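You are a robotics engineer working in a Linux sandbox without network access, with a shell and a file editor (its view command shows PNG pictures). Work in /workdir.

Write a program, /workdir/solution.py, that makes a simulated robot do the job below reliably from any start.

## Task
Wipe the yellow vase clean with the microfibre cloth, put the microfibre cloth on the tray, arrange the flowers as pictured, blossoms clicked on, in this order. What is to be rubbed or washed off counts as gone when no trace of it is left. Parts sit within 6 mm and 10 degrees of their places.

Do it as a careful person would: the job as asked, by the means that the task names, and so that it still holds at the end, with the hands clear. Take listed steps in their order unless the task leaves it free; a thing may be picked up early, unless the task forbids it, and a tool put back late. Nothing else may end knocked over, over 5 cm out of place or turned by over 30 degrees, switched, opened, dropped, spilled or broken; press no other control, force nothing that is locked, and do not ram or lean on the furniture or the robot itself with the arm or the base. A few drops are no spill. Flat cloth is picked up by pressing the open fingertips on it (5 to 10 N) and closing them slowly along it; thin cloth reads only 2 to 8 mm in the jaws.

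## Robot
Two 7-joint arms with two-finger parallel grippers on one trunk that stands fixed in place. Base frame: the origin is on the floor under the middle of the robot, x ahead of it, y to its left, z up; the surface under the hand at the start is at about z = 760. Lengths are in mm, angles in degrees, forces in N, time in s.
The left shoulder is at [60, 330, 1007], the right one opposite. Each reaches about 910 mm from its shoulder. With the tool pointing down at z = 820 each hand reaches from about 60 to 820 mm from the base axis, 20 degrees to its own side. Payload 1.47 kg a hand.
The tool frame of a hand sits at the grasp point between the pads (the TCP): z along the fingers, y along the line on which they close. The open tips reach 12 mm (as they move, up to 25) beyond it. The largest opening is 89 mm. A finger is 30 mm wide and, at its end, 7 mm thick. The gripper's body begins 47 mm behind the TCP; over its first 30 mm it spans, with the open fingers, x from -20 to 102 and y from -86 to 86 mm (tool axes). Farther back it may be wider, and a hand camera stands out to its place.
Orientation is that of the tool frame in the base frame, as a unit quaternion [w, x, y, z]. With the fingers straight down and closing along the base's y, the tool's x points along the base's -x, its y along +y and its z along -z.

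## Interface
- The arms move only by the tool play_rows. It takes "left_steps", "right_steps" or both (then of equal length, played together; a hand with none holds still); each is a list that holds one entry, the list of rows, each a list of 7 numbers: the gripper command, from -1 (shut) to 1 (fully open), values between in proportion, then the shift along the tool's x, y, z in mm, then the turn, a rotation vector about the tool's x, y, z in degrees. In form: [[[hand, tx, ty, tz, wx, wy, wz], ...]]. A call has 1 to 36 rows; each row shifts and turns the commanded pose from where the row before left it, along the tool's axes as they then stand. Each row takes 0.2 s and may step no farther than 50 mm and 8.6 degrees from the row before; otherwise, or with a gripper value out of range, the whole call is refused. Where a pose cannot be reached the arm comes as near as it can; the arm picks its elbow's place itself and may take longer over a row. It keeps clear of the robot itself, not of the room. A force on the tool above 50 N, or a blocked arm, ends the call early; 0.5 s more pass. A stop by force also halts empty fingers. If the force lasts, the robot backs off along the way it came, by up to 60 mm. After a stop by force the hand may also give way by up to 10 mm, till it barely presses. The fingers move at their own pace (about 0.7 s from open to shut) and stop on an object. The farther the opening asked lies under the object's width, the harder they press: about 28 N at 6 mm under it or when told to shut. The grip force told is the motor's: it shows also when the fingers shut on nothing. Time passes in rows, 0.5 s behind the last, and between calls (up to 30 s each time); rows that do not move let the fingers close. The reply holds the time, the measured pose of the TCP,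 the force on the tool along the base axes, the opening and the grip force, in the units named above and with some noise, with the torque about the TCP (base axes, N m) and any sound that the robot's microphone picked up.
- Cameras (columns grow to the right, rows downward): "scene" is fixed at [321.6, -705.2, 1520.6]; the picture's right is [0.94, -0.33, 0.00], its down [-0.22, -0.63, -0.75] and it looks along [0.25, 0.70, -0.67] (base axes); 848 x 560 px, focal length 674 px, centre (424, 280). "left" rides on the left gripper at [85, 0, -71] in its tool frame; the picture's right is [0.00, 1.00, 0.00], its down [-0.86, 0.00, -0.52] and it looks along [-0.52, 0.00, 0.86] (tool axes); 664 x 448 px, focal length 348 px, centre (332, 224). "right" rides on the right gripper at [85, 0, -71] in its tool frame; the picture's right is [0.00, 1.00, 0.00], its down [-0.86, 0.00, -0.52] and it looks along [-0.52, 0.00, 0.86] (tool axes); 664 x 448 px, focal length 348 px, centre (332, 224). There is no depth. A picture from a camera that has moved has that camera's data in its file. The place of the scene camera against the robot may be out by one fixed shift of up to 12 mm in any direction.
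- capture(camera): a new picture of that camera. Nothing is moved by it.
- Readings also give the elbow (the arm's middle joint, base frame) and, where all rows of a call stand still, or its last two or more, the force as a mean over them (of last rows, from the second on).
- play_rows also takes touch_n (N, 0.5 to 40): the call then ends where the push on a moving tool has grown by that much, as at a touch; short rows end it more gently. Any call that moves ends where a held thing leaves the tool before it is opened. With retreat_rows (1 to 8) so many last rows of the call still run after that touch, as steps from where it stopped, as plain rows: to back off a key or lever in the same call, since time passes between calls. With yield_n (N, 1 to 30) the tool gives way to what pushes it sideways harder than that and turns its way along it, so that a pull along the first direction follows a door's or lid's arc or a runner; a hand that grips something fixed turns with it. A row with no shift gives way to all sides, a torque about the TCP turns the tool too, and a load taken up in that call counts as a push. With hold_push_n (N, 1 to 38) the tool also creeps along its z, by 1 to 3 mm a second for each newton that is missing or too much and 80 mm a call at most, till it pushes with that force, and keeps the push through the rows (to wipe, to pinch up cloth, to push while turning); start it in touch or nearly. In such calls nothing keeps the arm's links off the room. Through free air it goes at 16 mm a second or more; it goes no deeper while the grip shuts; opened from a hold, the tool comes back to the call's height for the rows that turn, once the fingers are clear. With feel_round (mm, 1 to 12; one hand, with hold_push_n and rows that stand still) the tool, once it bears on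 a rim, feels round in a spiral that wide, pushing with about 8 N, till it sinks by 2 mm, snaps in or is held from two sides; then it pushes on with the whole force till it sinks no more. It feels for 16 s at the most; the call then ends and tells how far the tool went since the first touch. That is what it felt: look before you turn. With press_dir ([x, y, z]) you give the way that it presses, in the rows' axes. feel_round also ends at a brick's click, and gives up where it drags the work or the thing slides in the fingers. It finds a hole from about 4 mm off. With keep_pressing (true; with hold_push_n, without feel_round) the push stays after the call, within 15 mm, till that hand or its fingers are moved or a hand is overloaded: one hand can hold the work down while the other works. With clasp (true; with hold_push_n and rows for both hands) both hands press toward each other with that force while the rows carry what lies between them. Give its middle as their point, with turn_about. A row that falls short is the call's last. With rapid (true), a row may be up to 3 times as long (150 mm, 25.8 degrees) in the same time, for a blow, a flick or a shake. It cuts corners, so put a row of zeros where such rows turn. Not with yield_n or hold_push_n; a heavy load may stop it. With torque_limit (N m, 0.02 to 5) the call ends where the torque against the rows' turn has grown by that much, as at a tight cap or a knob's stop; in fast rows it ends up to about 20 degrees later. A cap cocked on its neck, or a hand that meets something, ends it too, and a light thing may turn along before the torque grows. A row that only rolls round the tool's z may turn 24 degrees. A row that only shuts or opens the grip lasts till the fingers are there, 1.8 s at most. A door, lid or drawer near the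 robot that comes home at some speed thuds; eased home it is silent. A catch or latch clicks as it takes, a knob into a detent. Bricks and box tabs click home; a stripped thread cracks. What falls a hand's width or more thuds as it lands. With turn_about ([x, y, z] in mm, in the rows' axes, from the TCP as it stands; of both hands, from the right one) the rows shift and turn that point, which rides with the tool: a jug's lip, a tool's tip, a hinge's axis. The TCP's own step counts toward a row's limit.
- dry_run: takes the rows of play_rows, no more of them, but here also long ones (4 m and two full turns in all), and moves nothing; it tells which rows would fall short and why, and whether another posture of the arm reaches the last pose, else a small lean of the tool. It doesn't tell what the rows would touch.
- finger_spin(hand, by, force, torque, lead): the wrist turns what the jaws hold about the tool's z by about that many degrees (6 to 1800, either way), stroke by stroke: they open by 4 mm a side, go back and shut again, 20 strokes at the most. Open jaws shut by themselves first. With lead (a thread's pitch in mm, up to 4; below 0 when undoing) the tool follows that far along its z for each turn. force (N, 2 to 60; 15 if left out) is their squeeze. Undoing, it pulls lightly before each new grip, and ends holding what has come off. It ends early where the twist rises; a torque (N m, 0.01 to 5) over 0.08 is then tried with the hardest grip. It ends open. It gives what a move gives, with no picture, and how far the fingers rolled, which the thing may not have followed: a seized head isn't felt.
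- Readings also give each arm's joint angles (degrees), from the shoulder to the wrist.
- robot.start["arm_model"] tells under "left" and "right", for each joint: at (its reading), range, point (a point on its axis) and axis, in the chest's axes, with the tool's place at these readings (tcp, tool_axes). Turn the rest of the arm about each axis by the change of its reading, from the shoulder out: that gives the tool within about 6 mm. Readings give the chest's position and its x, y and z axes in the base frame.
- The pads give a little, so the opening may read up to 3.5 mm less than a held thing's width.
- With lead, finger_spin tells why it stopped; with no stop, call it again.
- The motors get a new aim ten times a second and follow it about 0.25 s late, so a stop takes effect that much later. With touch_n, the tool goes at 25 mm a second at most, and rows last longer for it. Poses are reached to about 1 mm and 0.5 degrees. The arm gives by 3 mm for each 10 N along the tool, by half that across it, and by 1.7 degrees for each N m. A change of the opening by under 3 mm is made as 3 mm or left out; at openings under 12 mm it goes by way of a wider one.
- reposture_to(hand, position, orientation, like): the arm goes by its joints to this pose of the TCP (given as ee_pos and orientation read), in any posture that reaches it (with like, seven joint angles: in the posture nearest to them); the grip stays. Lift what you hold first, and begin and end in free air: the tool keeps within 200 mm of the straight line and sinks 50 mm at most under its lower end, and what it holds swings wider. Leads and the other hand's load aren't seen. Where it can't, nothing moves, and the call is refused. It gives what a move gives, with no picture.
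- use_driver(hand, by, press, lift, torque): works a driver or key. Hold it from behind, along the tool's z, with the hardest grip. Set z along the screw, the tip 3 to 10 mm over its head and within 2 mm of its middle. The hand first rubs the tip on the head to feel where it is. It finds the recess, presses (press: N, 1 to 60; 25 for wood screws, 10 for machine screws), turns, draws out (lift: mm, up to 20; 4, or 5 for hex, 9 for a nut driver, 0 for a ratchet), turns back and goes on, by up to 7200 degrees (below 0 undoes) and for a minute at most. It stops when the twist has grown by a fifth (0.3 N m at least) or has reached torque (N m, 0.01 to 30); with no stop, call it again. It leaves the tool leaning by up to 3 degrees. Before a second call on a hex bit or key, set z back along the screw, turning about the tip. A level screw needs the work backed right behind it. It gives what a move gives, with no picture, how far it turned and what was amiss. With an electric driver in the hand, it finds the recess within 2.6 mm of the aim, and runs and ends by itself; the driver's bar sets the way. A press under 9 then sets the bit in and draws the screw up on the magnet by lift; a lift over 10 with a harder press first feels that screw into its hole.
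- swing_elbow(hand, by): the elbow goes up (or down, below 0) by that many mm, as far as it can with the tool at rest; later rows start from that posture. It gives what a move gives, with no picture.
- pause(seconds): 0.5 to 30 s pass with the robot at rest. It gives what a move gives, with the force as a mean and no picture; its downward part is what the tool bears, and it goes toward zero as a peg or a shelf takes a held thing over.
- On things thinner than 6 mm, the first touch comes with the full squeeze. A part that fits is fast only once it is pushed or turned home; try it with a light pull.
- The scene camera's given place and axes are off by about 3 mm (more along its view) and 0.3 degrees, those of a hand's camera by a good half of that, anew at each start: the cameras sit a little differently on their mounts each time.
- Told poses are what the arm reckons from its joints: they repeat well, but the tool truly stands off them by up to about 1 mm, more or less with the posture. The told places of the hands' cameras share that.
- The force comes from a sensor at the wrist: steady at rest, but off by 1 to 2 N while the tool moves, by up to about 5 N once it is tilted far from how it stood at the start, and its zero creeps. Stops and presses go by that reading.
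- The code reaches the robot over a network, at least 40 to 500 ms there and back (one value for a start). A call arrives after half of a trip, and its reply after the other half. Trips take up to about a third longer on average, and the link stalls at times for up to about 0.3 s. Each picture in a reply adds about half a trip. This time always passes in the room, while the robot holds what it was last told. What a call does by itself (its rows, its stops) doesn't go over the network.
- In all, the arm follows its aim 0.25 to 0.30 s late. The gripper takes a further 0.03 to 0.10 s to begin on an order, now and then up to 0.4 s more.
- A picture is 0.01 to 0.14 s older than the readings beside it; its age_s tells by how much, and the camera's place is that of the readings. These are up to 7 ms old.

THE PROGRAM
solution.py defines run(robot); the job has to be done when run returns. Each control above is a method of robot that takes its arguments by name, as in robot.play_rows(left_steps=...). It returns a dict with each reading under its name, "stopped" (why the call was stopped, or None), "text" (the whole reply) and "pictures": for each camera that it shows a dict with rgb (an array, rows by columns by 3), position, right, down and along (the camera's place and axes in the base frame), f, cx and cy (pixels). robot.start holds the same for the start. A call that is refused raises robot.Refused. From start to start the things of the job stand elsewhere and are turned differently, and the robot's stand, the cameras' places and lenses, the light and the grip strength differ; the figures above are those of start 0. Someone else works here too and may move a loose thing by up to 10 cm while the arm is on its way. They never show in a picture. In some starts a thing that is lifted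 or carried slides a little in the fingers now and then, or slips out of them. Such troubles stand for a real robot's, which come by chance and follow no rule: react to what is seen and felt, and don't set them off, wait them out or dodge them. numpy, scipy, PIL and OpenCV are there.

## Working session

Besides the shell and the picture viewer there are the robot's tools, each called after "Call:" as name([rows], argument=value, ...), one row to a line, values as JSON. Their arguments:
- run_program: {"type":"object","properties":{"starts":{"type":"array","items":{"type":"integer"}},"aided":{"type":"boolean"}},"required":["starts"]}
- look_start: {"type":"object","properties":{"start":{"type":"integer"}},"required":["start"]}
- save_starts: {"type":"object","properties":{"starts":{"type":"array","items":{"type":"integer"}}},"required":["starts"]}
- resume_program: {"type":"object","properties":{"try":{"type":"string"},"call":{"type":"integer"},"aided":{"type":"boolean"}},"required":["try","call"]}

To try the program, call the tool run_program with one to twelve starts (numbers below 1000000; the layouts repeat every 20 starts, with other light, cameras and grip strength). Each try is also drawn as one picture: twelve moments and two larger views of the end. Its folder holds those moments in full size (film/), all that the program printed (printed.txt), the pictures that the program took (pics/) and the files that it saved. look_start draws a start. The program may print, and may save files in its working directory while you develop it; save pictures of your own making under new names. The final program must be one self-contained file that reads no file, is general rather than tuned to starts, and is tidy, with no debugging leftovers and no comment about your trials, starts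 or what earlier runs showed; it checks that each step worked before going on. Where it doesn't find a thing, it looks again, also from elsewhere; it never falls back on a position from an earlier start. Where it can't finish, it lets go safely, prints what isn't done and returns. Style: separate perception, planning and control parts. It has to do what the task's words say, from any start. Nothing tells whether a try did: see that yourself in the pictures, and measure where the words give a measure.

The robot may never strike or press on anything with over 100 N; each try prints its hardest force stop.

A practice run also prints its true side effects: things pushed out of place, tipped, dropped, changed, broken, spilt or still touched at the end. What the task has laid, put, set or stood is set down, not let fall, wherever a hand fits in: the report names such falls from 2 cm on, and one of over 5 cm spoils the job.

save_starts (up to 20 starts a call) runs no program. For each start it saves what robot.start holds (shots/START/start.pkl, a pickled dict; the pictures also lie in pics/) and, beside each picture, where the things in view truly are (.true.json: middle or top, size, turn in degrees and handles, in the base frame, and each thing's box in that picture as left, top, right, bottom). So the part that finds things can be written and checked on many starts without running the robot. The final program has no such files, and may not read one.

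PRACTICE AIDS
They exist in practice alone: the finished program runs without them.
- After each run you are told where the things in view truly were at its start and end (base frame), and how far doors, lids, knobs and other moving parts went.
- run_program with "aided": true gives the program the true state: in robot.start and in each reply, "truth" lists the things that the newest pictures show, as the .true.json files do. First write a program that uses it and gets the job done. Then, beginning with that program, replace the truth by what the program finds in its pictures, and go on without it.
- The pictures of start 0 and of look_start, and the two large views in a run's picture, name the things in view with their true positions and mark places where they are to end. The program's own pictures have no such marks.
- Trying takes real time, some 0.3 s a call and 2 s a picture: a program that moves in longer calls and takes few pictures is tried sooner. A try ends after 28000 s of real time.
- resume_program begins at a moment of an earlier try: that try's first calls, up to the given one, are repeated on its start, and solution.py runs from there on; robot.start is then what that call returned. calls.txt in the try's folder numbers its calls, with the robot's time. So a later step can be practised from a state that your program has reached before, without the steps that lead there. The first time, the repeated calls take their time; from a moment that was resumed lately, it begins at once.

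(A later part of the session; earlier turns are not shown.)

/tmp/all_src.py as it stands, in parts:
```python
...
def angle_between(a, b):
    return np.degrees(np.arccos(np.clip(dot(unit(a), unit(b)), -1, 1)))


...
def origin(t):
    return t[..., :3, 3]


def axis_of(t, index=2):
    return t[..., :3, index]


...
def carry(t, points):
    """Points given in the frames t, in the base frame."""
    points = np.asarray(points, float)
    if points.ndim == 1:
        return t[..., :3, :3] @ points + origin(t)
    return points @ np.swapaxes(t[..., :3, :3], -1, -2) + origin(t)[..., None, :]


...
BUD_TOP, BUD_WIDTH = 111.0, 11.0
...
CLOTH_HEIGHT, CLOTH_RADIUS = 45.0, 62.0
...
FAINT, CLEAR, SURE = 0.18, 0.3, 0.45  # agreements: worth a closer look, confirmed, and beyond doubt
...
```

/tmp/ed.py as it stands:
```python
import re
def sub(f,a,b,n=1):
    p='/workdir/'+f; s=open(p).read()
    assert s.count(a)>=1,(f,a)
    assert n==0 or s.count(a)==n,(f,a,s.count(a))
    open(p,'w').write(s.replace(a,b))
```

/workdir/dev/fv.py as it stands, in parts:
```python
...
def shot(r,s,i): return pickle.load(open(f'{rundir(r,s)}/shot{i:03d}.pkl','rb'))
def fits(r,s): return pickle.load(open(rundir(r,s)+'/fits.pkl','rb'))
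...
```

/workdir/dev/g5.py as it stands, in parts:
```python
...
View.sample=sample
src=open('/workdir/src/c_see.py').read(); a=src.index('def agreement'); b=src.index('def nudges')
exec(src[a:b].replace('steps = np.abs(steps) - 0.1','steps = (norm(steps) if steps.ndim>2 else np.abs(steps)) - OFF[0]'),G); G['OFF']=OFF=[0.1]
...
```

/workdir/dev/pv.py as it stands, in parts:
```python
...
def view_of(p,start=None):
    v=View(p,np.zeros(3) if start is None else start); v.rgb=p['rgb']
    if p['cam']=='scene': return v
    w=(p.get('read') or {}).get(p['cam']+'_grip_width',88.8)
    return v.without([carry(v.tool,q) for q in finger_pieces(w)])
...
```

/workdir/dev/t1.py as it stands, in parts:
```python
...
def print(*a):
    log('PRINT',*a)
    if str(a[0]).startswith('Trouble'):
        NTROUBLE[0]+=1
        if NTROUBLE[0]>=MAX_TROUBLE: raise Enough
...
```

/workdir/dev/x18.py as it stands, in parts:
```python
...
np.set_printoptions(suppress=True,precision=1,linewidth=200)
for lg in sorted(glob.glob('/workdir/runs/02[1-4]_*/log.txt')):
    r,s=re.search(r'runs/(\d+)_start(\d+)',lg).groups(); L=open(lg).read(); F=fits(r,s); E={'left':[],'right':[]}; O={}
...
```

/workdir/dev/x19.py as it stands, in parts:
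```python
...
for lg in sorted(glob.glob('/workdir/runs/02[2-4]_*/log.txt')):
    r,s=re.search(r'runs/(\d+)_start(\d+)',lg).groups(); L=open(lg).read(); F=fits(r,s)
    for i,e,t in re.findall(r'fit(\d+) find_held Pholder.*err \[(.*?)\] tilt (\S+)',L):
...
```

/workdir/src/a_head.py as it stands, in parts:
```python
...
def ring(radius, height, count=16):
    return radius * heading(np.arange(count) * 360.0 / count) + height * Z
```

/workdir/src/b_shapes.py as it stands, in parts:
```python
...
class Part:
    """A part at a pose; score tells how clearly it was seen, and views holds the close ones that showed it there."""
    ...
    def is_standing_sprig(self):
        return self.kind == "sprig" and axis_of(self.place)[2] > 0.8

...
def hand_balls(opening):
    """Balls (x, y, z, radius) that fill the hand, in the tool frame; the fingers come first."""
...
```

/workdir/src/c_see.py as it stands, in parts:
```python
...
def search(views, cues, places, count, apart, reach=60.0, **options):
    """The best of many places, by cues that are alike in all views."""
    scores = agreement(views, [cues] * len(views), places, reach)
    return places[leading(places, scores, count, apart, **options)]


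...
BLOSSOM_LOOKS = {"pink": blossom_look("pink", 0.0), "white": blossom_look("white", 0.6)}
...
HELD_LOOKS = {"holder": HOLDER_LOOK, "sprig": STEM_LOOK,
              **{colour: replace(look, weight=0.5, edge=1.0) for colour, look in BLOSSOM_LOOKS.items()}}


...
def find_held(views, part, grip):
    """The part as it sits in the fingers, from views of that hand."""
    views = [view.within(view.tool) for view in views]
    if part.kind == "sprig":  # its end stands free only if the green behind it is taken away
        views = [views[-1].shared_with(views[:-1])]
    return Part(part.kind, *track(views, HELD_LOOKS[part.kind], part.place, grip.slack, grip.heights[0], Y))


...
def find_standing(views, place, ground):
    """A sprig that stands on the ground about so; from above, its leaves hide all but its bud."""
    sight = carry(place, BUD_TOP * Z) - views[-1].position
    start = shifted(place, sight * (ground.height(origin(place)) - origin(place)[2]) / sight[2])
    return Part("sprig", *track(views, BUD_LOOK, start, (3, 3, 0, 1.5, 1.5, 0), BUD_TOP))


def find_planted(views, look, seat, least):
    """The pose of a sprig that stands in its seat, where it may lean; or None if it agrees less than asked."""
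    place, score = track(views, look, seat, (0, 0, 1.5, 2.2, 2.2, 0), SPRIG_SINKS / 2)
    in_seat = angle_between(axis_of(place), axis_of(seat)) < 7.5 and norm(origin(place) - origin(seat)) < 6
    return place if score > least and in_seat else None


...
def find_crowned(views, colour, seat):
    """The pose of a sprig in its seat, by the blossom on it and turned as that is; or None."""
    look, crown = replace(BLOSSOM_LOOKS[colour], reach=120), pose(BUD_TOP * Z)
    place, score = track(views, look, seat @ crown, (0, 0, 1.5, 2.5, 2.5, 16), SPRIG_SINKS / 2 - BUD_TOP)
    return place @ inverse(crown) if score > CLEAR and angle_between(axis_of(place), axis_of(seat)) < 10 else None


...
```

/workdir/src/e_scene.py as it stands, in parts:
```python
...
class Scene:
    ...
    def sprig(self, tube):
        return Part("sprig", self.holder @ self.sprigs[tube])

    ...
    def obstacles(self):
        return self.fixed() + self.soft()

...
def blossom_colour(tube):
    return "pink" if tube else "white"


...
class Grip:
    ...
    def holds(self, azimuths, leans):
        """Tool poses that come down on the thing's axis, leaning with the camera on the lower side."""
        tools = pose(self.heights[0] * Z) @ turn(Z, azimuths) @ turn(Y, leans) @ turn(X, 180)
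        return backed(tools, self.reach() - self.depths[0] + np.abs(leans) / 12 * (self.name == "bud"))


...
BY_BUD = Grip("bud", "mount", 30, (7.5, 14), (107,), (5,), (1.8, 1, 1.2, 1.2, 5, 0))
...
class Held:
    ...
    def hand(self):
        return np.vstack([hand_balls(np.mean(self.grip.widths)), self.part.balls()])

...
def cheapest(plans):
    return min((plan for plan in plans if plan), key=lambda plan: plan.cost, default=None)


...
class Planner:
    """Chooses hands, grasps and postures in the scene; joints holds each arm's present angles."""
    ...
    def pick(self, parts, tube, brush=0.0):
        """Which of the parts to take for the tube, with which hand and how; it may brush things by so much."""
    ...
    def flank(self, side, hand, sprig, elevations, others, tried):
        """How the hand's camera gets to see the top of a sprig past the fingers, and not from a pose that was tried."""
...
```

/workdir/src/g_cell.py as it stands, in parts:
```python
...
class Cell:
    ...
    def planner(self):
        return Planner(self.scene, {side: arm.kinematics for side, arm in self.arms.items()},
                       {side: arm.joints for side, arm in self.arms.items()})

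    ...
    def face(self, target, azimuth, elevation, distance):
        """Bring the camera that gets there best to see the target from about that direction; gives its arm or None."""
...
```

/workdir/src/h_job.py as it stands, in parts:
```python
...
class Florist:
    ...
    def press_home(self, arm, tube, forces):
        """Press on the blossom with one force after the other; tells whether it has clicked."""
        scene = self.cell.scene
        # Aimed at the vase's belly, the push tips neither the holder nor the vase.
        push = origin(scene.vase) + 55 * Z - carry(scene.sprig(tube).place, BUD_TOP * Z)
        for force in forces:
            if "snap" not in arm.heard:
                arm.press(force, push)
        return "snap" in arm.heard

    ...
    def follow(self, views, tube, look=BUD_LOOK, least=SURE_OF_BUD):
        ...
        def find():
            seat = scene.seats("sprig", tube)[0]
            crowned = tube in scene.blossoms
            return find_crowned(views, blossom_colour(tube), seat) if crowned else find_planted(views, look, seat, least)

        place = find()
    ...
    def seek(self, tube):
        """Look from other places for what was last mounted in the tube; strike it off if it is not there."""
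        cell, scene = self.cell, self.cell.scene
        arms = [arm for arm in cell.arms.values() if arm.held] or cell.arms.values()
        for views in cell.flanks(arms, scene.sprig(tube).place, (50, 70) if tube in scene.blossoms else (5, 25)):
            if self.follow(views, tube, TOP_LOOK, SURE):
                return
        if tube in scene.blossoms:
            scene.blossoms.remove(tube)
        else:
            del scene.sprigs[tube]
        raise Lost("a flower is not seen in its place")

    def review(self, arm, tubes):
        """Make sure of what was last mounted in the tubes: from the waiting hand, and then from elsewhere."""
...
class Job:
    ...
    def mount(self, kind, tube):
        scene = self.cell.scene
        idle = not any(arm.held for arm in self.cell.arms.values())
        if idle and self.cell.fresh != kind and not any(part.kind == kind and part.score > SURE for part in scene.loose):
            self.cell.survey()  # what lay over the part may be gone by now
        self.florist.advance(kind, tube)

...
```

```bash
cd /workdir; grep -v "#" runs/024_start517/log.txt | awk '$1>600 && $1<790' | cut -c1-170; echo; grep -v "#" runs/024_start515/log.txt | awk '($1>730 && $1<790)||($1>440&&$1<490)' | cut -c1-170; echo;  grep -v "#" runs/024_start112/log.txt | awk '($1>520 && $1<580)' | cut -c1-170
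```

```text
 612.3  1520   relocate -> fit37 white 0.44 [ 218. -138.  772.] err [ 0.4 -1.8  1.1] tilt 1/0
 612.3  1521   pick -> r petals50 c0.6 [221, -134, 795] t20 a20
 621.5  1534   touch -> False 0.29 
 622.8  1535   seize -> right petals 31.6
 627.5  1544 CLICK 0 r  c0.3 [376, 64, 1052] t19 
 633.9  1564   fit38 find_held Hwhite 5@131 0.23 d [2.2, -1.1, -0.9] [1.0, -0.6, -0.4] err [ 1.6 -1.5 -3.9] tilt 4/2
 641.9  1586   fit39 find_held Hwhite 5@136 0.30 d [-3.6, -0.8, -0.3] [-0.6, -0.3, -1.1] err [ 2.7 -4.9 -2.5] tilt 7/2
 641.9  1586 SET_DOWN right
 641.9  1590   fit40 find_held Hwhite 1@137 0.26 d [-3.9, -0.9, -0.1] [-0.8, -0.3, -0.9] err [ 2.7 -5.2 -2.3] tilt 8/2
 650.3  1602   touch -> False 0.58 
 652.6  1606 PRINT Trouble: the white blossom is not made out in the hand.
 652.6  1606 PICK white 0
 652.6  1607   pick -> r petals50 c0.2 [399, 222, 790] t10 a10
 659.1  1622   relocate -> fit41 white 0.78 [398. 220. 772.] err [2.7 0.4 1.1] tilt 1/0
 659.1  1622   pick -> r petals50 c0.2 [436, 222, 795] t10 a10
 659.1  1624   pick -> r petals50 c0.2 [431, 242, 795] t10 a10
 659.1  1624   pick -> r petals50 c0.3 [416, 255, 795] t10 a10
 659.1  1625   pick -> r petals50 c0.3 [396, 262, 795] t10 a10
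 659.1  1626   pick -> r petals50 c0.2 [376, 257, 795] t10 a10
 659.1  1626   pick -> r petals50 c0.2 [361, 242, 795] t10 a10
 659.1  1627   pick -> r petals50 c0.2 [356, 222, 795] t10 a10
 659.1  1628   pick -> r petals50 c0.2 [361, 202, 795] t10 a10
 659.1  1628   pick -> r petals50 c0.2 [377, 188, 795] t10 a10
 659.1  1629   pick -> r petals50 c0.2 [397, 183, 795] t10 a10
 659.1  1630   pick -> r petals50 c0.2 [417, 188, 795] t10 a10
 659.1  1630   pick -> r petals50 c0.2 [431, 202, 795] t10 a10
 659.1  1630   shoveplan r tips0 c0.9 [423, 235, 794] t0 a1 [-34.6, -20.0, 0.0]
 675.8  1651   touch -> False 0.54 
 675.8  1651 SHOVE right white [-34.6, -20.0, 0.0]
 678.1  1655   touch -> False 0.7 
 679.5  1657 PICK white 0
 679.5  1659   pick -> r petals50 c1.2 [368, 206, 795] t10 a10
 686.4  1674   relocate -> fit42 white 0.81 [364. 204. 772.] err [1.7 1.1 2.7] tilt 69/69
 686.4  1675   pick -> r sides50 c5.5 [349, 204, 791] t20 a49
 686.4  1675 PICK white 0
 686.4  1677   pick -> r sides50 c5.5 [349, 204, 791] t20 a49
 697.8  1701   relocate -> fit43 white 0.82 [363. 205. 772.] err [1.2 1.9 2.7] tilt 69/69
 697.8  1702   pick -> r sides50 c5.4 [348, 204, 791] t20 a49
 707.2  1715   touch -> False 0.6 
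 708.5  1717   seize -> right sides 33.3
 709.7  1720 SET_DOWN right
 709.7  1722   fit44 find_held Hwhite 1@149 0.42 d [-1.1, 2.3, 1.2] [-1.3, 0.3, 1.2] err [2.1 3.1 1. ] tilt 69/69
 725.0  1758   touch -> True 4.78 
 727.3  1761 PICK white 0
 727.3  1761   pick -> r petals50 c0.7 [280, 142, 794] t10 a10
 741.5  1790   relocate -> fit45 white 0.53 [277. 140. 772.] err [-0.6 -2.2  1.1] tilt 1/0
 741.5  1791   pick -> r petals50 c0.1 [278, 142, 795] t11 a10
 750.3  1804   touch -> False 0.64 
 752.8  1807 PRINT Trouble: the right hand shut to 0.0 mm on the white blossom's petals.
 754.3  1810 PICK white 0
 754.3  1810   pick -> r petals50 c1.2 [277, 142, 795] t10 a10
 759.5  1830   relocate -> fit46 white 0.67 [253. 185. 772.] err [ 0.7 -2.3  1.1] tilt 1/0
 759.5  1830   pick -> r petals50 c1.2 [253, 187, 795] t11 a10
 759.5  1830 PICK white 0
 759.5  1831   pick -> r petals50 c1.2 [253, 187, 795] t11 a10
 773.0  1855   relocate -> fit47 white 0.60 [253. 185. 772.] err [ 0.5 -2.1  1.1] tilt 1/0
 773.0  1856   pick -> r petals50 c1.1 [253, 187, 795] t11 a10
 781.3  1869   touch -> False 0.61 
 783.0  1871   seize -> right petals 31.6
 787.0  1878 CLICK 0 r  c0.1 [378, 60, 1052] t8 

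 446.7  1225 PLANT 4 l  c0.4 [419, -73, 1008] t20 
 452.2  1243   fit35 find_held STEM_LOOK 4@116 0.60 d [1.5, 0.1, -1.0] [-0.6, -0.2, -0.2] err [-2.3 -1.2 -2.5] tilt 21/21
 452.2  1244   fit36 near Pholder 4@116 0.62 d [-2.6, 1.2, -0.6] [-2.6, 1.2, -0.6] err [-2.8 -0.6 -1.1] tilt 0/0
 456.6  1255   touch -> True 40.61 
 460.8  1263   touch -> True 41.09 
 461.6  1265 PRINT Trouble: the sprig does not find its seat.
 464.6  1269 PLANT 4 l  c0.1 [415, -72, 1007] t20 
 473.6  1289   fit37 find_held STEM_LOOK 5@123 0.60 d [-0.0, 0.1, 1.2] [1.3, -0.7, 0.7] err [-2.7 -1.3 -1.7] tilt 20/20
 473.6  1290   fit38 near Pholder 5@123 0.63 d [-0.4, 1.2, -0.5] [-0.4, 1.2, -0.5] err [-2.2 -0.4 -1.6] tilt 0/0
 479.9  1304   touch -> True 11.97 
 479.9  1304   feel_in -> -0.33
 487.9  1318   fit39 find_planted BUD_LOOK 4@128 0.70 d [-0.4, 0.6, -0.3] [1.5, -3.2, -1.8] err [-3.1 -1.4 -2.7] tilt 22/23
 487.9  1318 PICK sprig 3
 487.9  1318   pick -> r leaves52 c5.5 [416, -177, 799] t0 a76
 733.6  1867   touch -> False 0.31 
 733.6  1867 SHOVE right pink [34.6, 20.0, 0.0]
 735.6  1870   touch -> True 17.35 
 737.0  1872 PICK pink 1
 737.0  1873   pick -> r petals50 c0.6 [349, -412, 795] t11 a10
 745.3  1889   relocate -> fit54 pink 0.69 [ 346. -413.  772.] err [4.1 0.1 1.1] tilt 1/0
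 745.3  1890   pick -> r petals50 c0.5 [349, -413, 795] t10 a10
 750.9  1899   touch -> False 0.56 
 753.4  1904 PRINT Trouble: the right hand shut to 0.0 mm on the pink blossom's petals.
 754.8  1906 PICK pink 1
 754.8  1907   pick -> l petals50 c0.9 [215, -132, 795] t10 a10
 768.9  1931   relocate -> fit55 pink 0.59 [ 214. -133.  772.] err [ 5.3 -2.6  1.2] tilt 2/0
 768.9  1932   pick -> l petals50 c0.5 [217, -134, 795] t11 a10
 774.4  1941   touch -> False 0.48 snap
 776.0  1944   seize -> left petals 31.6
 781.5  1954 CLICK 1 l  c0.2 [436, 21, 1019] t30 
 788.8  1977   fit56 find_held Hpink 5@185 0.72 d [1.8, -2.0, -0.3] [0.8, -2.5, -0.1] err [ 7.  -0.2 -1.5] tilt 23/23
 788.8  1978   fit57 find_planted BUD_LOOK 5@185 0.64 d [-0.6, -0.5, 1.5] [5.8, 5.1, -1.9] err [-0.1 -2.3 -1.7] tilt 25/23

 524.8  1368   fit33 find_planted BUD_LOOK 4@113 0.66 d [-0.2, 0.6, 0.7] [2.0, -4.6, -1.4] err [ 1.9 -0.2 -0.4] tilt 23/22
 524.8  1368 PICK sprig 3
 524.8  1368   pick -> none
 524.8  1368 PRINT Trouble: no sprig is seen within reach.
 524.8  1368 SURVEY
 554.1  1422   fit34 near Pholder 8@121 0.42 d [-1.9, -1.6, 0.5] [-1.9, -1.6, 0.5] err [ 0.1 -0.5  0.5] tilt 0/0
 554.1  1423   fit35 near Pholder 8@121 0.43 d [0.6, 0.4, 0.6] [0.6, 0.4, 0.6] err [ 0.4 -0.7  0.6] tilt 0/0
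 554.1  1438   survey -> sp 0.60 wh 0.57 wh 0.28 wh 0.25 pi 0.61 pi 0.48 pi 0.48 pi 0.40
 554.1  1438 PICK sprig 3
 554.1  1438   pick -> r leaves52 c6.5 [647, -212, 803] t15 a66
```

```bash
cd /workdir; python dev/fv.py 024 517 38,39l 75 3.2; grep -h "find_held Hwhite" runs/02[1-4]*/log.txt | awk '{print $7}' | sort -n | tr '\n' ' '; echo; grep -h "find_held Hpink" runs/02[1-4]*/log.txt | awk '{print $7}' | sort -n | head -20| tr '\n' ' '
```

```text
0.23 0.26 0.28 0.29 0.30 0.31 0.31 0.37 0.37 0.37 0.38 0.39 0.42 0.42 0.42 0.42 0.42 0.45 0.46 0.46 0.48 0.49 0.50 0.55 0.56 0.56 0.56 0.57 0.57 0.59 0.59 0.60 0.62 0.63 0.63 0.63 0.65 0.65 0.66 0.68 
0.31 0.36 0.37 0.37 0.37 0.40 0.46 0.47 0.48 0.48 0.49 0.49 0.49 0.50 0.50 0.52 0.52 0.54 0.54 0.55 
```

View /workdir/v/m.png

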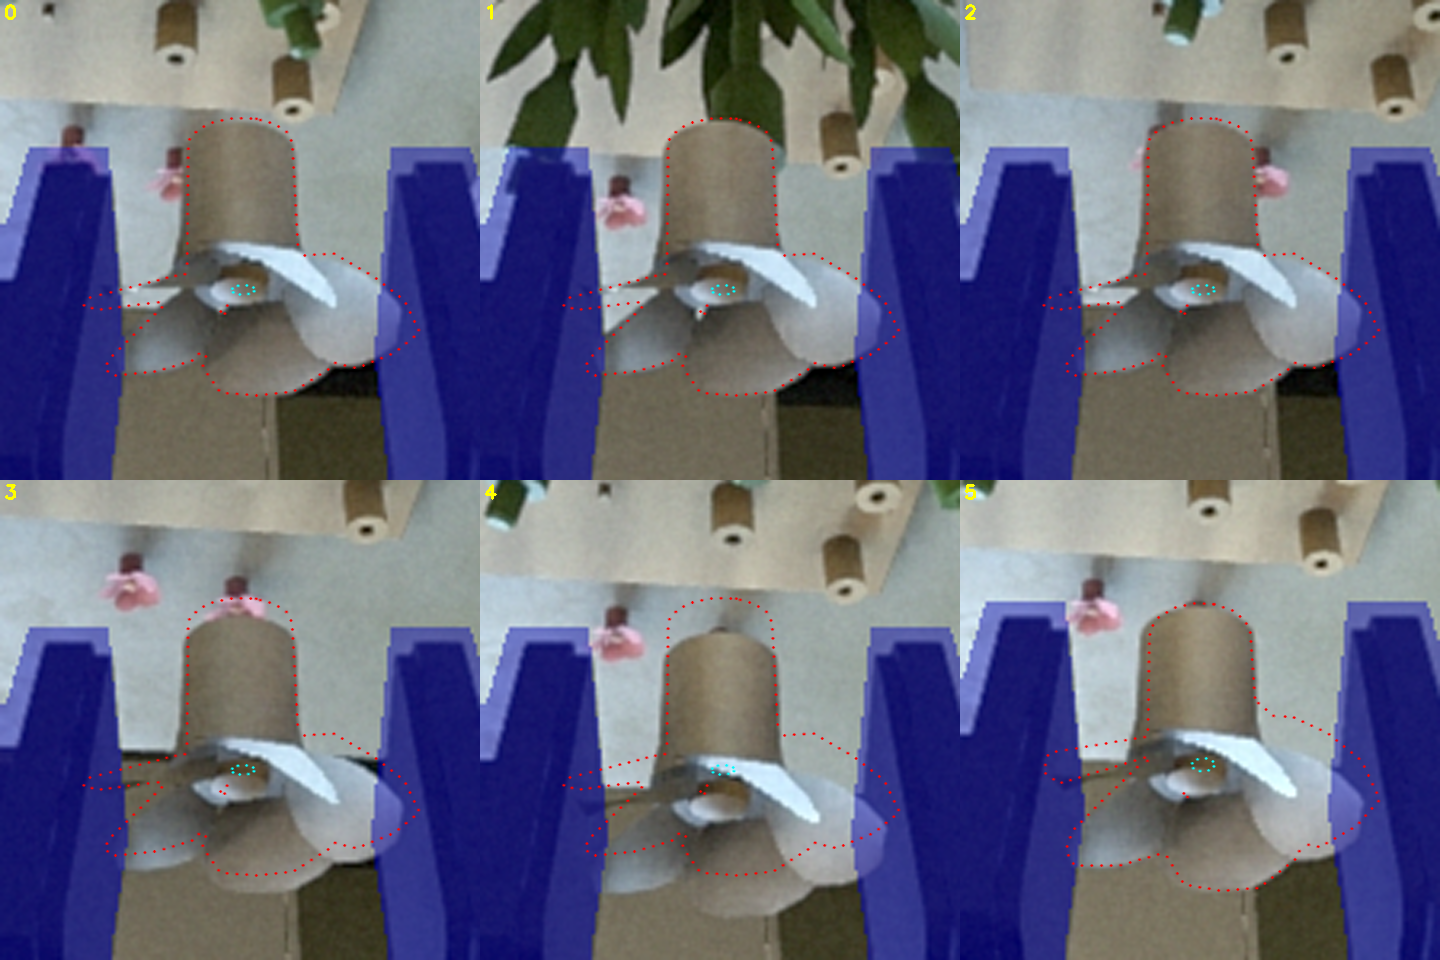

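```bash
cd /workdir; cat > dev/x23.py <<'E'
from fv import *
import re
np.set_printoptions(suppress=True,precision=1,linewidth=200)
base=HELD_LOOKS['white']; n=0
for lg in sorted(glob.glob('/workdir/runs/02[1-4]_*/log.txt')):
    r,s=re.search(r'runs/(\d+)_start(\d+)',lg).groups(); L=open(lg).read(); F=fits(r,s)
    for i,e,t in re.findall(r'fit(\d+) find_held Hwhite.*err \[(.*?)\] tilt (\S+)',L):
        f=F[int(i)]; V=[view_of(shot(r,s,j)) for j,b in f['shots']]; T=V[-1].tool
        truth=carry(T@f['after'],12*Z)-np.array(e.split(),float); out=[]
        for w in (0.5,0.0):
            HELD_LOOKS['white']=replace(base,weight=w)
            p=find_held(V,Part('white',f['before']),BY_PETALS if len(V)>1 else BY_SIDES); out.append(p)
        print(r,s,i,len(V),t,*['| %.2f t%.0f %s'%(p.score,angle_between(axis_of(T@p.place),Z),carry(T@p.place,12*Z)-truth) for p in out],'diff',origin(out[1].place)-origin(out[0].place),flush=True)
E
python dev/x23.py
```

```text
021 134 36 5 2/1 | 0.63 t2 [1.7 1.2 0.2] | 0.68 t2 [1.6 1.2 0.2] diff [-0.  0.  0.]
021 136 40 5 6/7 | 0.60 t7 [ 2.5 -2.4 -0.3] | 0.69 t7 [ 2.5 -2.3 -0.5] diff [-0.2 -0.1  0.2]
021 138 39 5 2/2 | 0.57 t2 [0.4 1.6 0.3] | 0.61 t3 [0.7 2.  0.6] diff [ 0.6 -0.1 -0.4]
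021 161 36 5 2/3 | 0.66 t2 [5.7 2.2 2.7] | 0.69 t3 [5.  2.9 2.3] diff [-0.9 -0.8  0.6]
021 162 36 1 65/69 | 0.57 t66 [ 0.6  3.4 -1.4] | 0.71 t67 [-0.1  2.9 -0.9] diff [ 0.5 -0.2 -0.9]
021 162 38 5 2/1 | 0.62 t2 [-2.3 -2.2  0.3] | 0.65 t2 [-2.1 -2.2  0.3] diff [0. 0. 0.]
021 169 40 1 67/69 | 0.41 t67 [-0.8 -1.8 -1. ] | 0.52 t68 [-0.6 -2.  -0.6] diff [-0.1 -0.1 -0.6]
021 169 42 5 2/4 | 0.41 t4 [ 2.  -0.2 -0.4] | 0.64 t4 [ 2.1  0.1 -0.5] diff [-0.1 -0.7  0.1]
021 169 43 1 4/4 | 0.31 t4 [ 1.6  0.  -0.9] | 0.52 t4 [ 1.8  0.2 -0.8] diff [ 0.1 -0.5 -0.1]
021 169 45 5 2/2 | 0.41 t2 [ 2.  -0.9  1.2] | 0.65 t3 [ 1.8 -0.3  0.9] diff [-0.5 -0.8  0.3]
021 169 46 1 3/2 | 0.31 t3 [ 1.5 -1.   1. ] | 0.52 t3 [ 2.2 -0.6  1.2] diff [ 0.3 -0.8 -0.3]
021 169 48 5 3/3 | 0.40 t3 [ 1.3 -1.   0. ] | 0.64 t3 [ 1.8 -0.6  0.2] diff [ 0.2 -0.8 -0.2]
021 172 39 5 2/2 | 0.67 t2 [-0.1  2.3 -0.2] | 0.73 t2 [0.1 2.2 0.2] diff [ 0.1 -0.  -0.3]
022 1001 45 5 3/3 | 0.57 t3 [0.1 0.9 1.9] | 0.64 t3 [0.1 0.9 1.9] diff [-0.1  0.   0. ]
022 1004 38 1 3/1 | 0.45 t3 [2.9 1.8 1.8] | 0.60 t2 [3.2 1.6 2. ] diff [ 0.2 -0.2 -0.2]
022 1004 40 5 2/1 | 0.60 t2 [2.  2.4 1.2] | 0.60 t0 [1.3 2.7 0.9] diff [-0.6 -1.   0.4]
022 1006 39 5 3/1 | 0.66 t2 [ 4.8 -4.5  0.8] | 0.73 t3 [ 5.  -4.7  0.9] diff [ 0.3 -0.1 -0.2]
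022 1007 44 1 68/68 | 0.46 t68 [-1.5 -1.   0.7] | 0.59 t68 [-1.2 -0.9  0.5] diff [-0.1 -0.3  0.3]
022 1011 39 5 1/2 | 0.62 t1 [ 0.7 -1.7  0.1] | 0.64 t1 [ 0.7 -1.5 -0. ] diff [-0.1  0.   0.1]
022 1014 40 5 1/1 | 0.56 t1 [-1.6 -1.9  2.2] | 0.61 t1 [-1.5 -1.7  2.1] diff [-0.1  0.   0.1]
023 1000 41 5 4/3 | 0.63 t4 [0.  2.3 0. ] | 0.67 t4 [-0.1  2.6 -0.2] diff [-0.2  0.1  0.2]
023 1002 39 1 68/68 | 0.56 t68 [ 2.8  3.  -1.2] | 0.71 t68 [ 2.1  2.5 -0.7] diff [ 0.6 -0.2 -0.8]
023 1002 41 5 2/3 | 0.65 t2 [-1.4 -0.8 -0.6] | 0.67 t2 [-1.4 -0.9 -0.6] diff [ 0.1  0.  -0.1]
023 1010 53 5 1/1 | 0.62 t1 [-0.8 -3.6  0.6] | 0.64 t1 [-0.8 -3.4  0.4] diff [-0.2 -0.   0.2]
023 1015 48 5 4/3 | 0.59 t4 [-0.5 -1.8  1.4] | 0.67 t3 [-0.4 -1.7  1.2] diff [-0.2 -0.   0.2]
023 1017 40 5 1/2 | 0.37 t1 [ 3.1  1.3 -0.7] | 0.54 t1 [ 3.3  0.6 -0.9] diff [-0.6 -0.   0.5]
023 1019 38 5 2/3 | 0.49 t2 [ 0.8 -1.  -0.7] | 0.54 t4 [ 1.   0.  -0.3] diff [ 0.7 -0.9 -0.6]
023 1023 36 1 1/0 | 0.42 t1 [2.5 0.5 1.5] | 0.51 t1 [2.7 0.5 1.6] diff [ 0.2 -0.2 -0.1]
023 1023 38 5 2/1 | 0.68 t2 [1.8 1.2 0.5] | 0.72 t3 [1.7 1.3 0.4] diff [-0.1 -0.1  0.1]
023 1027 36 5 2/0 | 0.37 t2 [ 2.5 -0.5  1.5] | 0.53 t2 [ 2.7 -0.5  1.6] diff [ 0.2 -0.2 -0.1]
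023 1029 40 1 70/69 | 0.39 t70 [-0.3 -0.9  0.3] | 0.50 t71 [-0.3 -1.2  0.5] diff [ 0.   0.4 -0.3]
023 1029 42 5 2/2 | 0.42 t2 [ 0.6 -0.3  0.1] | 0.65 t2 [ 1.2 -0.1  0.4] diff [ 0.4 -0.7 -0.3]
024 112 44 5 4/4 | 0.63 t4 [ 0.3 -1.  -0.2] | 0.66 t4 [ 0.2 -1.1 -0.1] diff [ 0.2  0.  -0.1]
024 113 39 5 4/1 | 0.42 t4 [-2.7  0.5 -0.3] | 0.79 t3 [-2.2  0.3 -0.7] diff [-0.6  0.2  0.6]
024 515 47 5 4/3 | 0.56 t4 [-0.6 -2.5  0.2] | 0.60 t4 [-1.  -2.7  0.5] diff [ 0.4  0.1 -0.4]
024 517 38 5 4/2 | 0.23 t4 [ 1.6 -1.5 -3.9] | 0.34 t3 [ 1.3 -0.7 -3.6] diff [ 0.5 -0.1 -0.5]
024 517 39 5 7/2 | 0.30 t7 [ 2.7 -4.9 -2.5] | 0.38 t8 [ 2.8 -5.  -2.5] diff [-0.2  0.2  0.1]
024 517 40 1 8/2 | 0.28 t17 [-8.8 -2.8 -0.4] | 0.37 t4 [ 2.3 -2.2 -0.3] diff [-3.1 13.8  1.8]
024 517 44 1 69/69 | 0.42 t69 [2.1 3.1 1. ] | 0.58 t69 [2. 3. 1.] diff [ 0.1 -0.3 -0. ]
024 517 48 5 1/2 | 0.37 t1 [-2.4 -3.3 -0.8] | 0.43 t1 [-2.2 -3.  -0.6] diff [ 0.4  0.  -0.2]
```

```bash
cd /workdir; python - <<'E'
exec(open('/tmp/ed.py').read())
sub('src/c_see.py','''              **{colour: replace(look, weight=0.5, edge=1.0) for colour, look in BLOSSOM_LOOKS.items()}}
''','''              "pink": replace(BLOSSOM_LOOKS["pink"], weight=0.5, edge=1.0),
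              "white": replace(BLOSSOM_LOOKS["white"], weight=0.0, edge=1.0)}  # it lies in the hand's shadow
''')
E
cat dev/build.sh dev/mocks.sh; cat > dev/lint.py <<'E'
import ast,re,collections,glob
src=''.join(open(f).read() for f in sorted(glob.glob('/workdir/src/[a-h]_*.py')))
T=ast.parse(src); use=collections.Counter()
for n in ast.walk(T):
    if isinstance(n,ast.Name) and isinstance(n.ctx,ast.Load): use[n.id]+=1
    if isinstance(n,ast.Attribute) and isinstance(n.ctx,ast.Load): use[n.attr]+=1
for n in ast.walk(T):
    names=[]
    if isinstance(n,(ast.FunctionDef,ast.ClassDef)): names=[n.name]
    if isinstance(n,(ast.Import,ast.ImportFrom)): names=[a.asname or a.name for a in n.names]
    if isinstance(n,ast.Name) and isinstance(n.ctx,ast.Store): names=[n.id]
    if isinstance(n,ast.Attribute) and isinstance(n.ctx,ast.Store): names=[n.attr]
    for m in names:
        if not use[m] and not m.startswith('_'): print('unused',m,n.lineno)
    if isinstance(n,ast.FunctionDef):
        loads={x.id for x in ast.walk(n) if isinstance(x,ast.Name) and isinstance(x.ctx,ast.Load)}
        for a in [x.arg for x in n.args.args]+[x.id for x in ast.walk(n) if isinstance(x,ast.Name) and isinstance(x.ctx,ast.Store)]:
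            if a not in loads and a not in('self','cls','_'): print('local',n.name,a)
for f in sorted(glob.glob('/workdir/src/[a-h]_*.py')):
    for i,l in enumerate(open(f),1):
        if len(l.rstrip('\n'))>120: print(f[-12:],i,len(l),l.rstrip())
E
python dev/lint.py; sed -n 1,40p src/a_head.py
```

```text
#!/bin/bash
# build.sh [dev files...]
cd /workdir/src; out=${OUT:-/workdir/solution.py}
cat [a-h]_*.py > $out
for f in "$@"; do echo >> $out; cat /workdir/dev/$f >> $out; done
python -m py_compile $out && wc -l $out
#!/bin/bash
cd /workdir/dev; L=${@:-0 1 2 3 4 5 6 7 17 9 10 11 12 13 14 15 19}
echo $L | tr ' ' '\n' | OMP_NUM_THREADS=1 xargs -P 2 -I{} sh -c 'python mock.py {} > /tmp/mock{}.txt 2>&1'
for i in $L; do echo == $i; grep -v -E "took|MOUNTED|handed|held|laid|let go" /tmp/mock$i.txt | uniq -c | cut -c1-125 | head -12; done
unused itertools 10
unused least_squares 17
c/e_scene.py 118 122             pieces.append(self.cloth + np.vstack([ring(1.8 * CLOTH_RADIUS, 10), ring(1.3 * CLOTH_RADIUS, CLOTH_HEIGHT)]))
c/e_scene.py 388 122                 after = Planner(replace(scene, loose=[*others, moved]), self.kinematics, self.joints).pick([moved], tube)
c/e_scene.py 461 123         hand, tools, obstacles = hand_balls(BY_BUD.opening), sprig @ BY_BUD.holds(azimuths, leans), self.scene.obstacles()
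rc/g_cell.py 86 122             plan = cheapest(self.planner().flank(arm.side, arm.hand(), sprig, elevations, others, tried) for arm in arms)
rc/g_cell.py 172 123         by_buds = (find_standing(views, guess.place, scene.ground) for guess in (part, best) if guess.is_standing_sprig())
src/h_job.py 454 122             return find_crowned(views, blossom_colour(tube), seat) if crowned else find_planted(views, look, seat, least)
src/h_job.py 507 122         if idle and self.cell.fresh != kind and not any(part.kind == kind and part.score > SURE for part in scene.loose):
src/h_job.py 514 124         self.florist.review(self.cell.face(carry(scene.sprig(0).place, BUD_TOP * Z), 180, 70, 200), sorted(scene.blossoms))
"""Wipe the yellow vase, put the cloth on the tray and build the oleander posy.

The file has four parts: the shapes of the things and of the robot, perception
(pictures to poses), planning (poses to joint angles and paths) and control
(moves, skills and the job). Lengths are in mm, angles in degrees, forces in N.
A pose is a 4 x 4 matrix in the base frame; most functions take stacks of them.
"""
import collections
import copy
import itertools
import math
from dataclasses import dataclass, field, replace

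import cv2
import numpy as np
from scipy import ndimage
from scipy.optimize import least_squares
from scipy.sparse import csgraph
from scipy.spatial.transform import Rotation


class Trouble(Exception):
    """A step did not work out; the caller may look again and retry."""


class Lost(Trouble):
    """A thing is not where it was thought to be, so the table has to be looked over again."""


# =============================================================================
# Geometry
# =============================================================================
X, Y, Z = np.eye(3)


def norm(v):
    return np.linalg.norm(v, axis=-1)


def unit(v):
```

```bash
cd /workdir; python - <<'E'
exec(open('/tmp/ed.py').read())
sub('src/a_head.py','import itertools\n','')
sub('src/a_head.py','from scipy.optimize import least_squares\n','')
sub('src/e_scene.py','''            pieces.append(self.cloth + np.vstack([ring(1.8 * CLOTH_RADIUS, 10), ring(1.3 * CLOTH_RADIUS, CLOTH_HEIGHT)]))
''','''            heap = np.vstack([ring(1.8 * CLOTH_RADIUS, 10), ring(1.3 * CLOTH_RADIUS, CLOTH_HEIGHT)])
            pieces.append(self.cloth + heap)
''')
sub('src/e_scene.py','''                after = Planner(replace(scene, loose=[*others, moved]), self.kinematics, self.joints).pick([moved], tube)
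''','''                then = Planner(replace(scene, loose=[*others, moved]), self.kinematics, self.joints)
                after = then.pick([moved], tube)
''')
sub('src/e_scene.py','''        hand, tools, obstacles = hand_balls(BY_BUD.opening), sprig @ BY_BUD.holds(azimuths, leans), self.scene.obstacles()
''','''        hand, obstacles = hand_balls(BY_BUD.opening), self.scene.obstacles()
        tools = sprig @ BY_BUD.holds(azimuths, leans)
''')
sub('src/g_cell.py','''            plan = cheapest(self.planner().flank(arm.side, arm.hand(), sprig, elevations, others, tried) for arm in arms)
''','''            plan = cheapest(self.planner().flank(arm.side, arm.hand(), sprig, elevations, others, tried)
                            for arm in arms)
''')
sub('src/g_cell.py','''        by_buds = (find_standing(views, guess.place, scene.ground) for guess in (part, best) if guess.is_standing_sprig())
''','''        by_buds = (find_standing(views, guess.place, scene.ground)
                   for guess in (part, best) if guess.is_standing_sprig())
''')
sub('src/h_job.py','''            crowned = tube in scene.blossoms
            return find_crowned(views, blossom_colour(tube), seat) if crowned else find_planted(views, look, seat, least)
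''','''            if tube in scene.blossoms:
                return find_crowned(views, blossom_colour(tube), seat)
            return find_planted(views, look, seat, least)
''')
sub('src/h_job.py','''        scene = self.cell.scene
        idle = not any(arm.held for arm in self.cell.arms.values())
        if idle and self.cell.fresh != kind and not any(part.kind == kind and part.score > SURE for part in scene.loose):
''','''        idle = not any(arm.held for arm in self.cell.arms.values())
        seen = any(part.kind == kind and part.score > SURE for part in self.cell.scene.loose)
        if idle and not seen and self.cell.fresh != kind:
''')
sub('src/h_job.py','''        self.florist.review(self.cell.face(carry(scene.sprig(0).place, BUD_TOP * Z), 180, 70, 200), sorted(scene.blossoms))
''','''        arm = self.cell.face(carry(scene.sprig(0).place, BUD_TOP * Z), 180, 70, 200)
        self.florist.review(arm, sorted(scene.blossoms))
''')
E
python dev/lint.py; grep -l -E "itertools|least_squares" dev/mock.py dev/t1.py dev/dbg.py dev/pv.py dev/ds.py; time dev/mocks.sh
```

```text
== 0
      1 Traceback (most recent call last):
      1   File "/workdir/dev/mock.py", line 180, in <module>
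      1     try: G['run'](R)
      1          ~~~~~~~~^^^
      1   File "/tmp/all_src.py", line 2684, in run
      1     job.work()
      1     ~~~~~~~~^^
      1   File "/tmp/all_src.py", line 2656, in work
      1     advance()
      1     ~~~~~~~^^
      1   File "/tmp/all_src.py", line 2619, in <lambda>
      1     return step, lambda: self.mount(*step)
== 1
      1 Traceback (most recent call last):
      1   File "/workdir/dev/mock.py", line 180, in <module>
      1     try: G['run'](R)
      1          ~~~~~~~~^^^
      1   File "/tmp/all_src.py", line 2684, in run
      1     job.work()
      1     ~~~~~~~~^^
      1   File "/tmp/all_src.py", line 2656, in work
      1     advance()
      1     ~~~~~~~^^
      1   File "/tmp/all_src.py", line 2619, in <lambda>
      1     return step, lambda: self.mount(*step)
== 2
      1 Traceback (most recent call last):
      1   File "/workdir/dev/mock.py", line 180, in <module>
      1     try: G['run'](R)
      1          ~~~~~~~~^^^
      1   File "/tmp/all_src.py", line 2684, in run
      1     job.work()
      1     ~~~~~~~~^^
      1   File "/tmp/all_src.py", line 2656, in work
      1     advance()
      1     ~~~~~~~^^
      1   File "/tmp/all_src.py", line 2619, in <lambda>
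      1     return step, lambda: self.mount(*step)
== 3
      1 Traceback (most recent call last):
      1   File "/workdir/dev/mock.py", line 180, in <module>
      1     try: G['run'](R)
      1          ~~~~~~~~^^^
      1   File "/tmp/all_src.py", line 2684, in run
      1     job.work()
      1     ~~~~~~~~^^
      1   File "/tmp/all_src.py", line 2656, in work
      1     advance()
      1     ~~~~~~~^^
      1   File "/tmp/all_src.py", line 2619, in <lambda>
      1     return step, lambda: self.mount(*step)
== 4
      1 Traceback (most recent call last):
      1   File "/workdir/dev/mock.py", line 180, in <module>
      1     try: G['run'](R)
      1          ~~~~~~~~^^^
      1   File "/tmp/all_src.py", line 2684, in run
      1     job.work()
      1     ~~~~~~~~^^
      1   File "/tmp/all_src.py", line 2656, in work
      1     advance()
      1     ~~~~~~~^^
      1   File "/tmp/all_src.py", line 2619, in <lambda>
      1     return step, lambda: self.mount(*step)
== 5
      1 Traceback (most recent call last):
      1   File "/workdir/dev/mock.py", line 180, in <module>
      1     try: G['run'](R)
      1          ~~~~~~~~^^^
      1   File "/tmp/all_src.py", line 2684, in run
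      1     job.work()
      1     ~~~~~~~~^^
      1   File "/tmp/all_src.py", line 2656, in work
      1     advance()
      1     ~~~~~~~^^
      1   File "/tmp/all_src.py", line 2619, in <lambda>
      1     return step, lambda: self.mount(*step)
== 6
      1 Traceback (most recent call last):
      1   File "/workdir/dev/mock.py", line 180, in <module>
      1     try: G['run'](R)
      1          ~~~~~~~~^^^
      1   File "/tmp/all_src.py", line 2684, in run
      1     job.work()
      1     ~~~~~~~~^^
      1   File "/tmp/all_src.py", line 2656, in work
      1     advance()
      1     ~~~~~~~^^
      1   File "/tmp/all_src.py", line 2619, in <lambda>
      1     return step, lambda: self.mount(*step)
== 7
      1 adding sprig
      1 Traceback (most recent call last):
      1   File "/workdir/dev/mock.py", line 180, in <module>
      1     try: G['run'](R)
      1          ~~~~~~~~^^^
      1   File "/tmp/all_src.py", line 2684, in run
      1     job.work()
      1     ~~~~~~~~^^
      1   File "/tmp/all_src.py", line 2656, in work
      1     advance()
      1     ~~~~~~~^^
      1   File "/tmp/all_src.py", line 2619, in <lambda>
== 17
      1 Traceback (most recent call last):
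      1   File "/workdir/dev/mock.py", line 180, in <module>
      1     try: G['run'](R)
      1          ~~~~~~~~^^^
      1   File "/tmp/all_src.py", line 2684, in run
      1     job.work()
      1     ~~~~~~~~^^
      1   File "/tmp/all_src.py", line 2656, in work
      1     advance()
      1     ~~~~~~~^^
      1   File "/tmp/all_src.py", line 2619, in <lambda>
      1     return step, lambda: self.mount(*step)
== 9
      1 adding white
      1 Traceback (most recent call last):
      1   File "/workdir/dev/mock.py", line 180, in <module>
      1     try: G['run'](R)
      1          ~~~~~~~~^^^
      1   File "/tmp/all_src.py", line 2684, in run
      1     job.work()
      1     ~~~~~~~~^^
      1   File "/tmp/all_src.py", line 2656, in work
      1     advance()
      1     ~~~~~~~^^
      1   File "/tmp/all_src.py", line 2619, in <lambda>
== 10
      1 adding sprig
      1 Traceback (most recent call last):
      1   File "/workdir/dev/mock.py", line 180, in <module>
      1     try: G['run'](R)
      1          ~~~~~~~~^^^
      1   File "/tmp/all_src.py", line 2684, in run
      1     job.work()
      1     ~~~~~~~~^^
      1   File "/tmp/all_src.py", line 2656, in work
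      1     advance()
      1     ~~~~~~~^^
      1   File "/tmp/all_src.py", line 2619, in <lambda>
== 11
      1 Traceback (most recent call last):
      1   File "/workdir/dev/mock.py", line 180, in <module>
      1     try: G['run'](R)
      1          ~~~~~~~~^^^
      1   File "/tmp/all_src.py", line 2684, in run
      1     job.work()
      1     ~~~~~~~~^^
      1   File "/tmp/all_src.py", line 2656, in work
      1     advance()
      1     ~~~~~~~^^
      1   File "/tmp/all_src.py", line 2619, in <lambda>
      1     return step, lambda: self.mount(*step)
== 12
      1 Traceback (most recent call last):
      1   File "/workdir/dev/mock.py", line 180, in <module>
      1     try: G['run'](R)
      1          ~~~~~~~~^^^
      1   File "/tmp/all_src.py", line 2684, in run
      1     job.work()
      1     ~~~~~~~~^^
      1   File "/tmp/all_src.py", line 2656, in work
      1     advance()
      1     ~~~~~~~^^
      1   File "/tmp/all_src.py", line 2619, in <lambda>
      1     return step, lambda: self.mount(*step)
== 13
      1 Traceback (most recent call last):
      1   File "/workdir/dev/mock.py", line 180, in <module>
      1     try: G['run'](R)
      1          ~~~~~~~~^^^
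      1   File "/tmp/all_src.py", line 2684, in run
      1     job.work()
      1     ~~~~~~~~^^
      1   File "/tmp/all_src.py", line 2656, in work
      1     advance()
      1     ~~~~~~~^^
      1   File "/tmp/all_src.py", line 2619, in <lambda>
      1     return step, lambda: self.mount(*step)
== 14
      1 Traceback (most recent call last):
      1   File "/workdir/dev/mock.py", line 180, in <module>
      1     try: G['run'](R)
      1          ~~~~~~~~^^^
      1   File "/tmp/all_src.py", line 2684, in run
      1     job.work()
      1     ~~~~~~~~^^
      1   File "/tmp/all_src.py", line 2656, in work
      1     advance()
      1     ~~~~~~~^^
      1   File "/tmp/all_src.py", line 2619, in <lambda>
      1     return step, lambda: self.mount(*step)
== 15
      1 adding sprig
      1 Traceback (most recent call last):
      1   File "/workdir/dev/mock.py", line 180, in <module>
      1     try: G['run'](R)
      1          ~~~~~~~~^^^
      1   File "/tmp/all_src.py", line 2684, in run
      1     job.work()
      1     ~~~~~~~~^^
      1   File "/tmp/all_src.py", line 2656, in work
      1     advance()
      1     ~~~~~~~^^
      1   File "/tmp/all_src.py", line 2619, in <lambda>
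== 19
      1 adding sprig
      1 Traceback (most recent call last):
      1   File "/workdir/dev/mock.py", line 180, in <module>
      1     try: G['run'](R)
      1          ~~~~~~~~^^^
      1   File "/tmp/all_src.py", line 2684, in run
      1     job.work()
      1     ~~~~~~~~^^
      1   File "/tmp/all_src.py", line 2656, in work
      1     advance()
      1     ~~~~~~~^^
      1   File "/tmp/all_src.py", line 2619, in <lambda>
real	1m39.589s
user	2m58.510s
sys	0m6.862s
```

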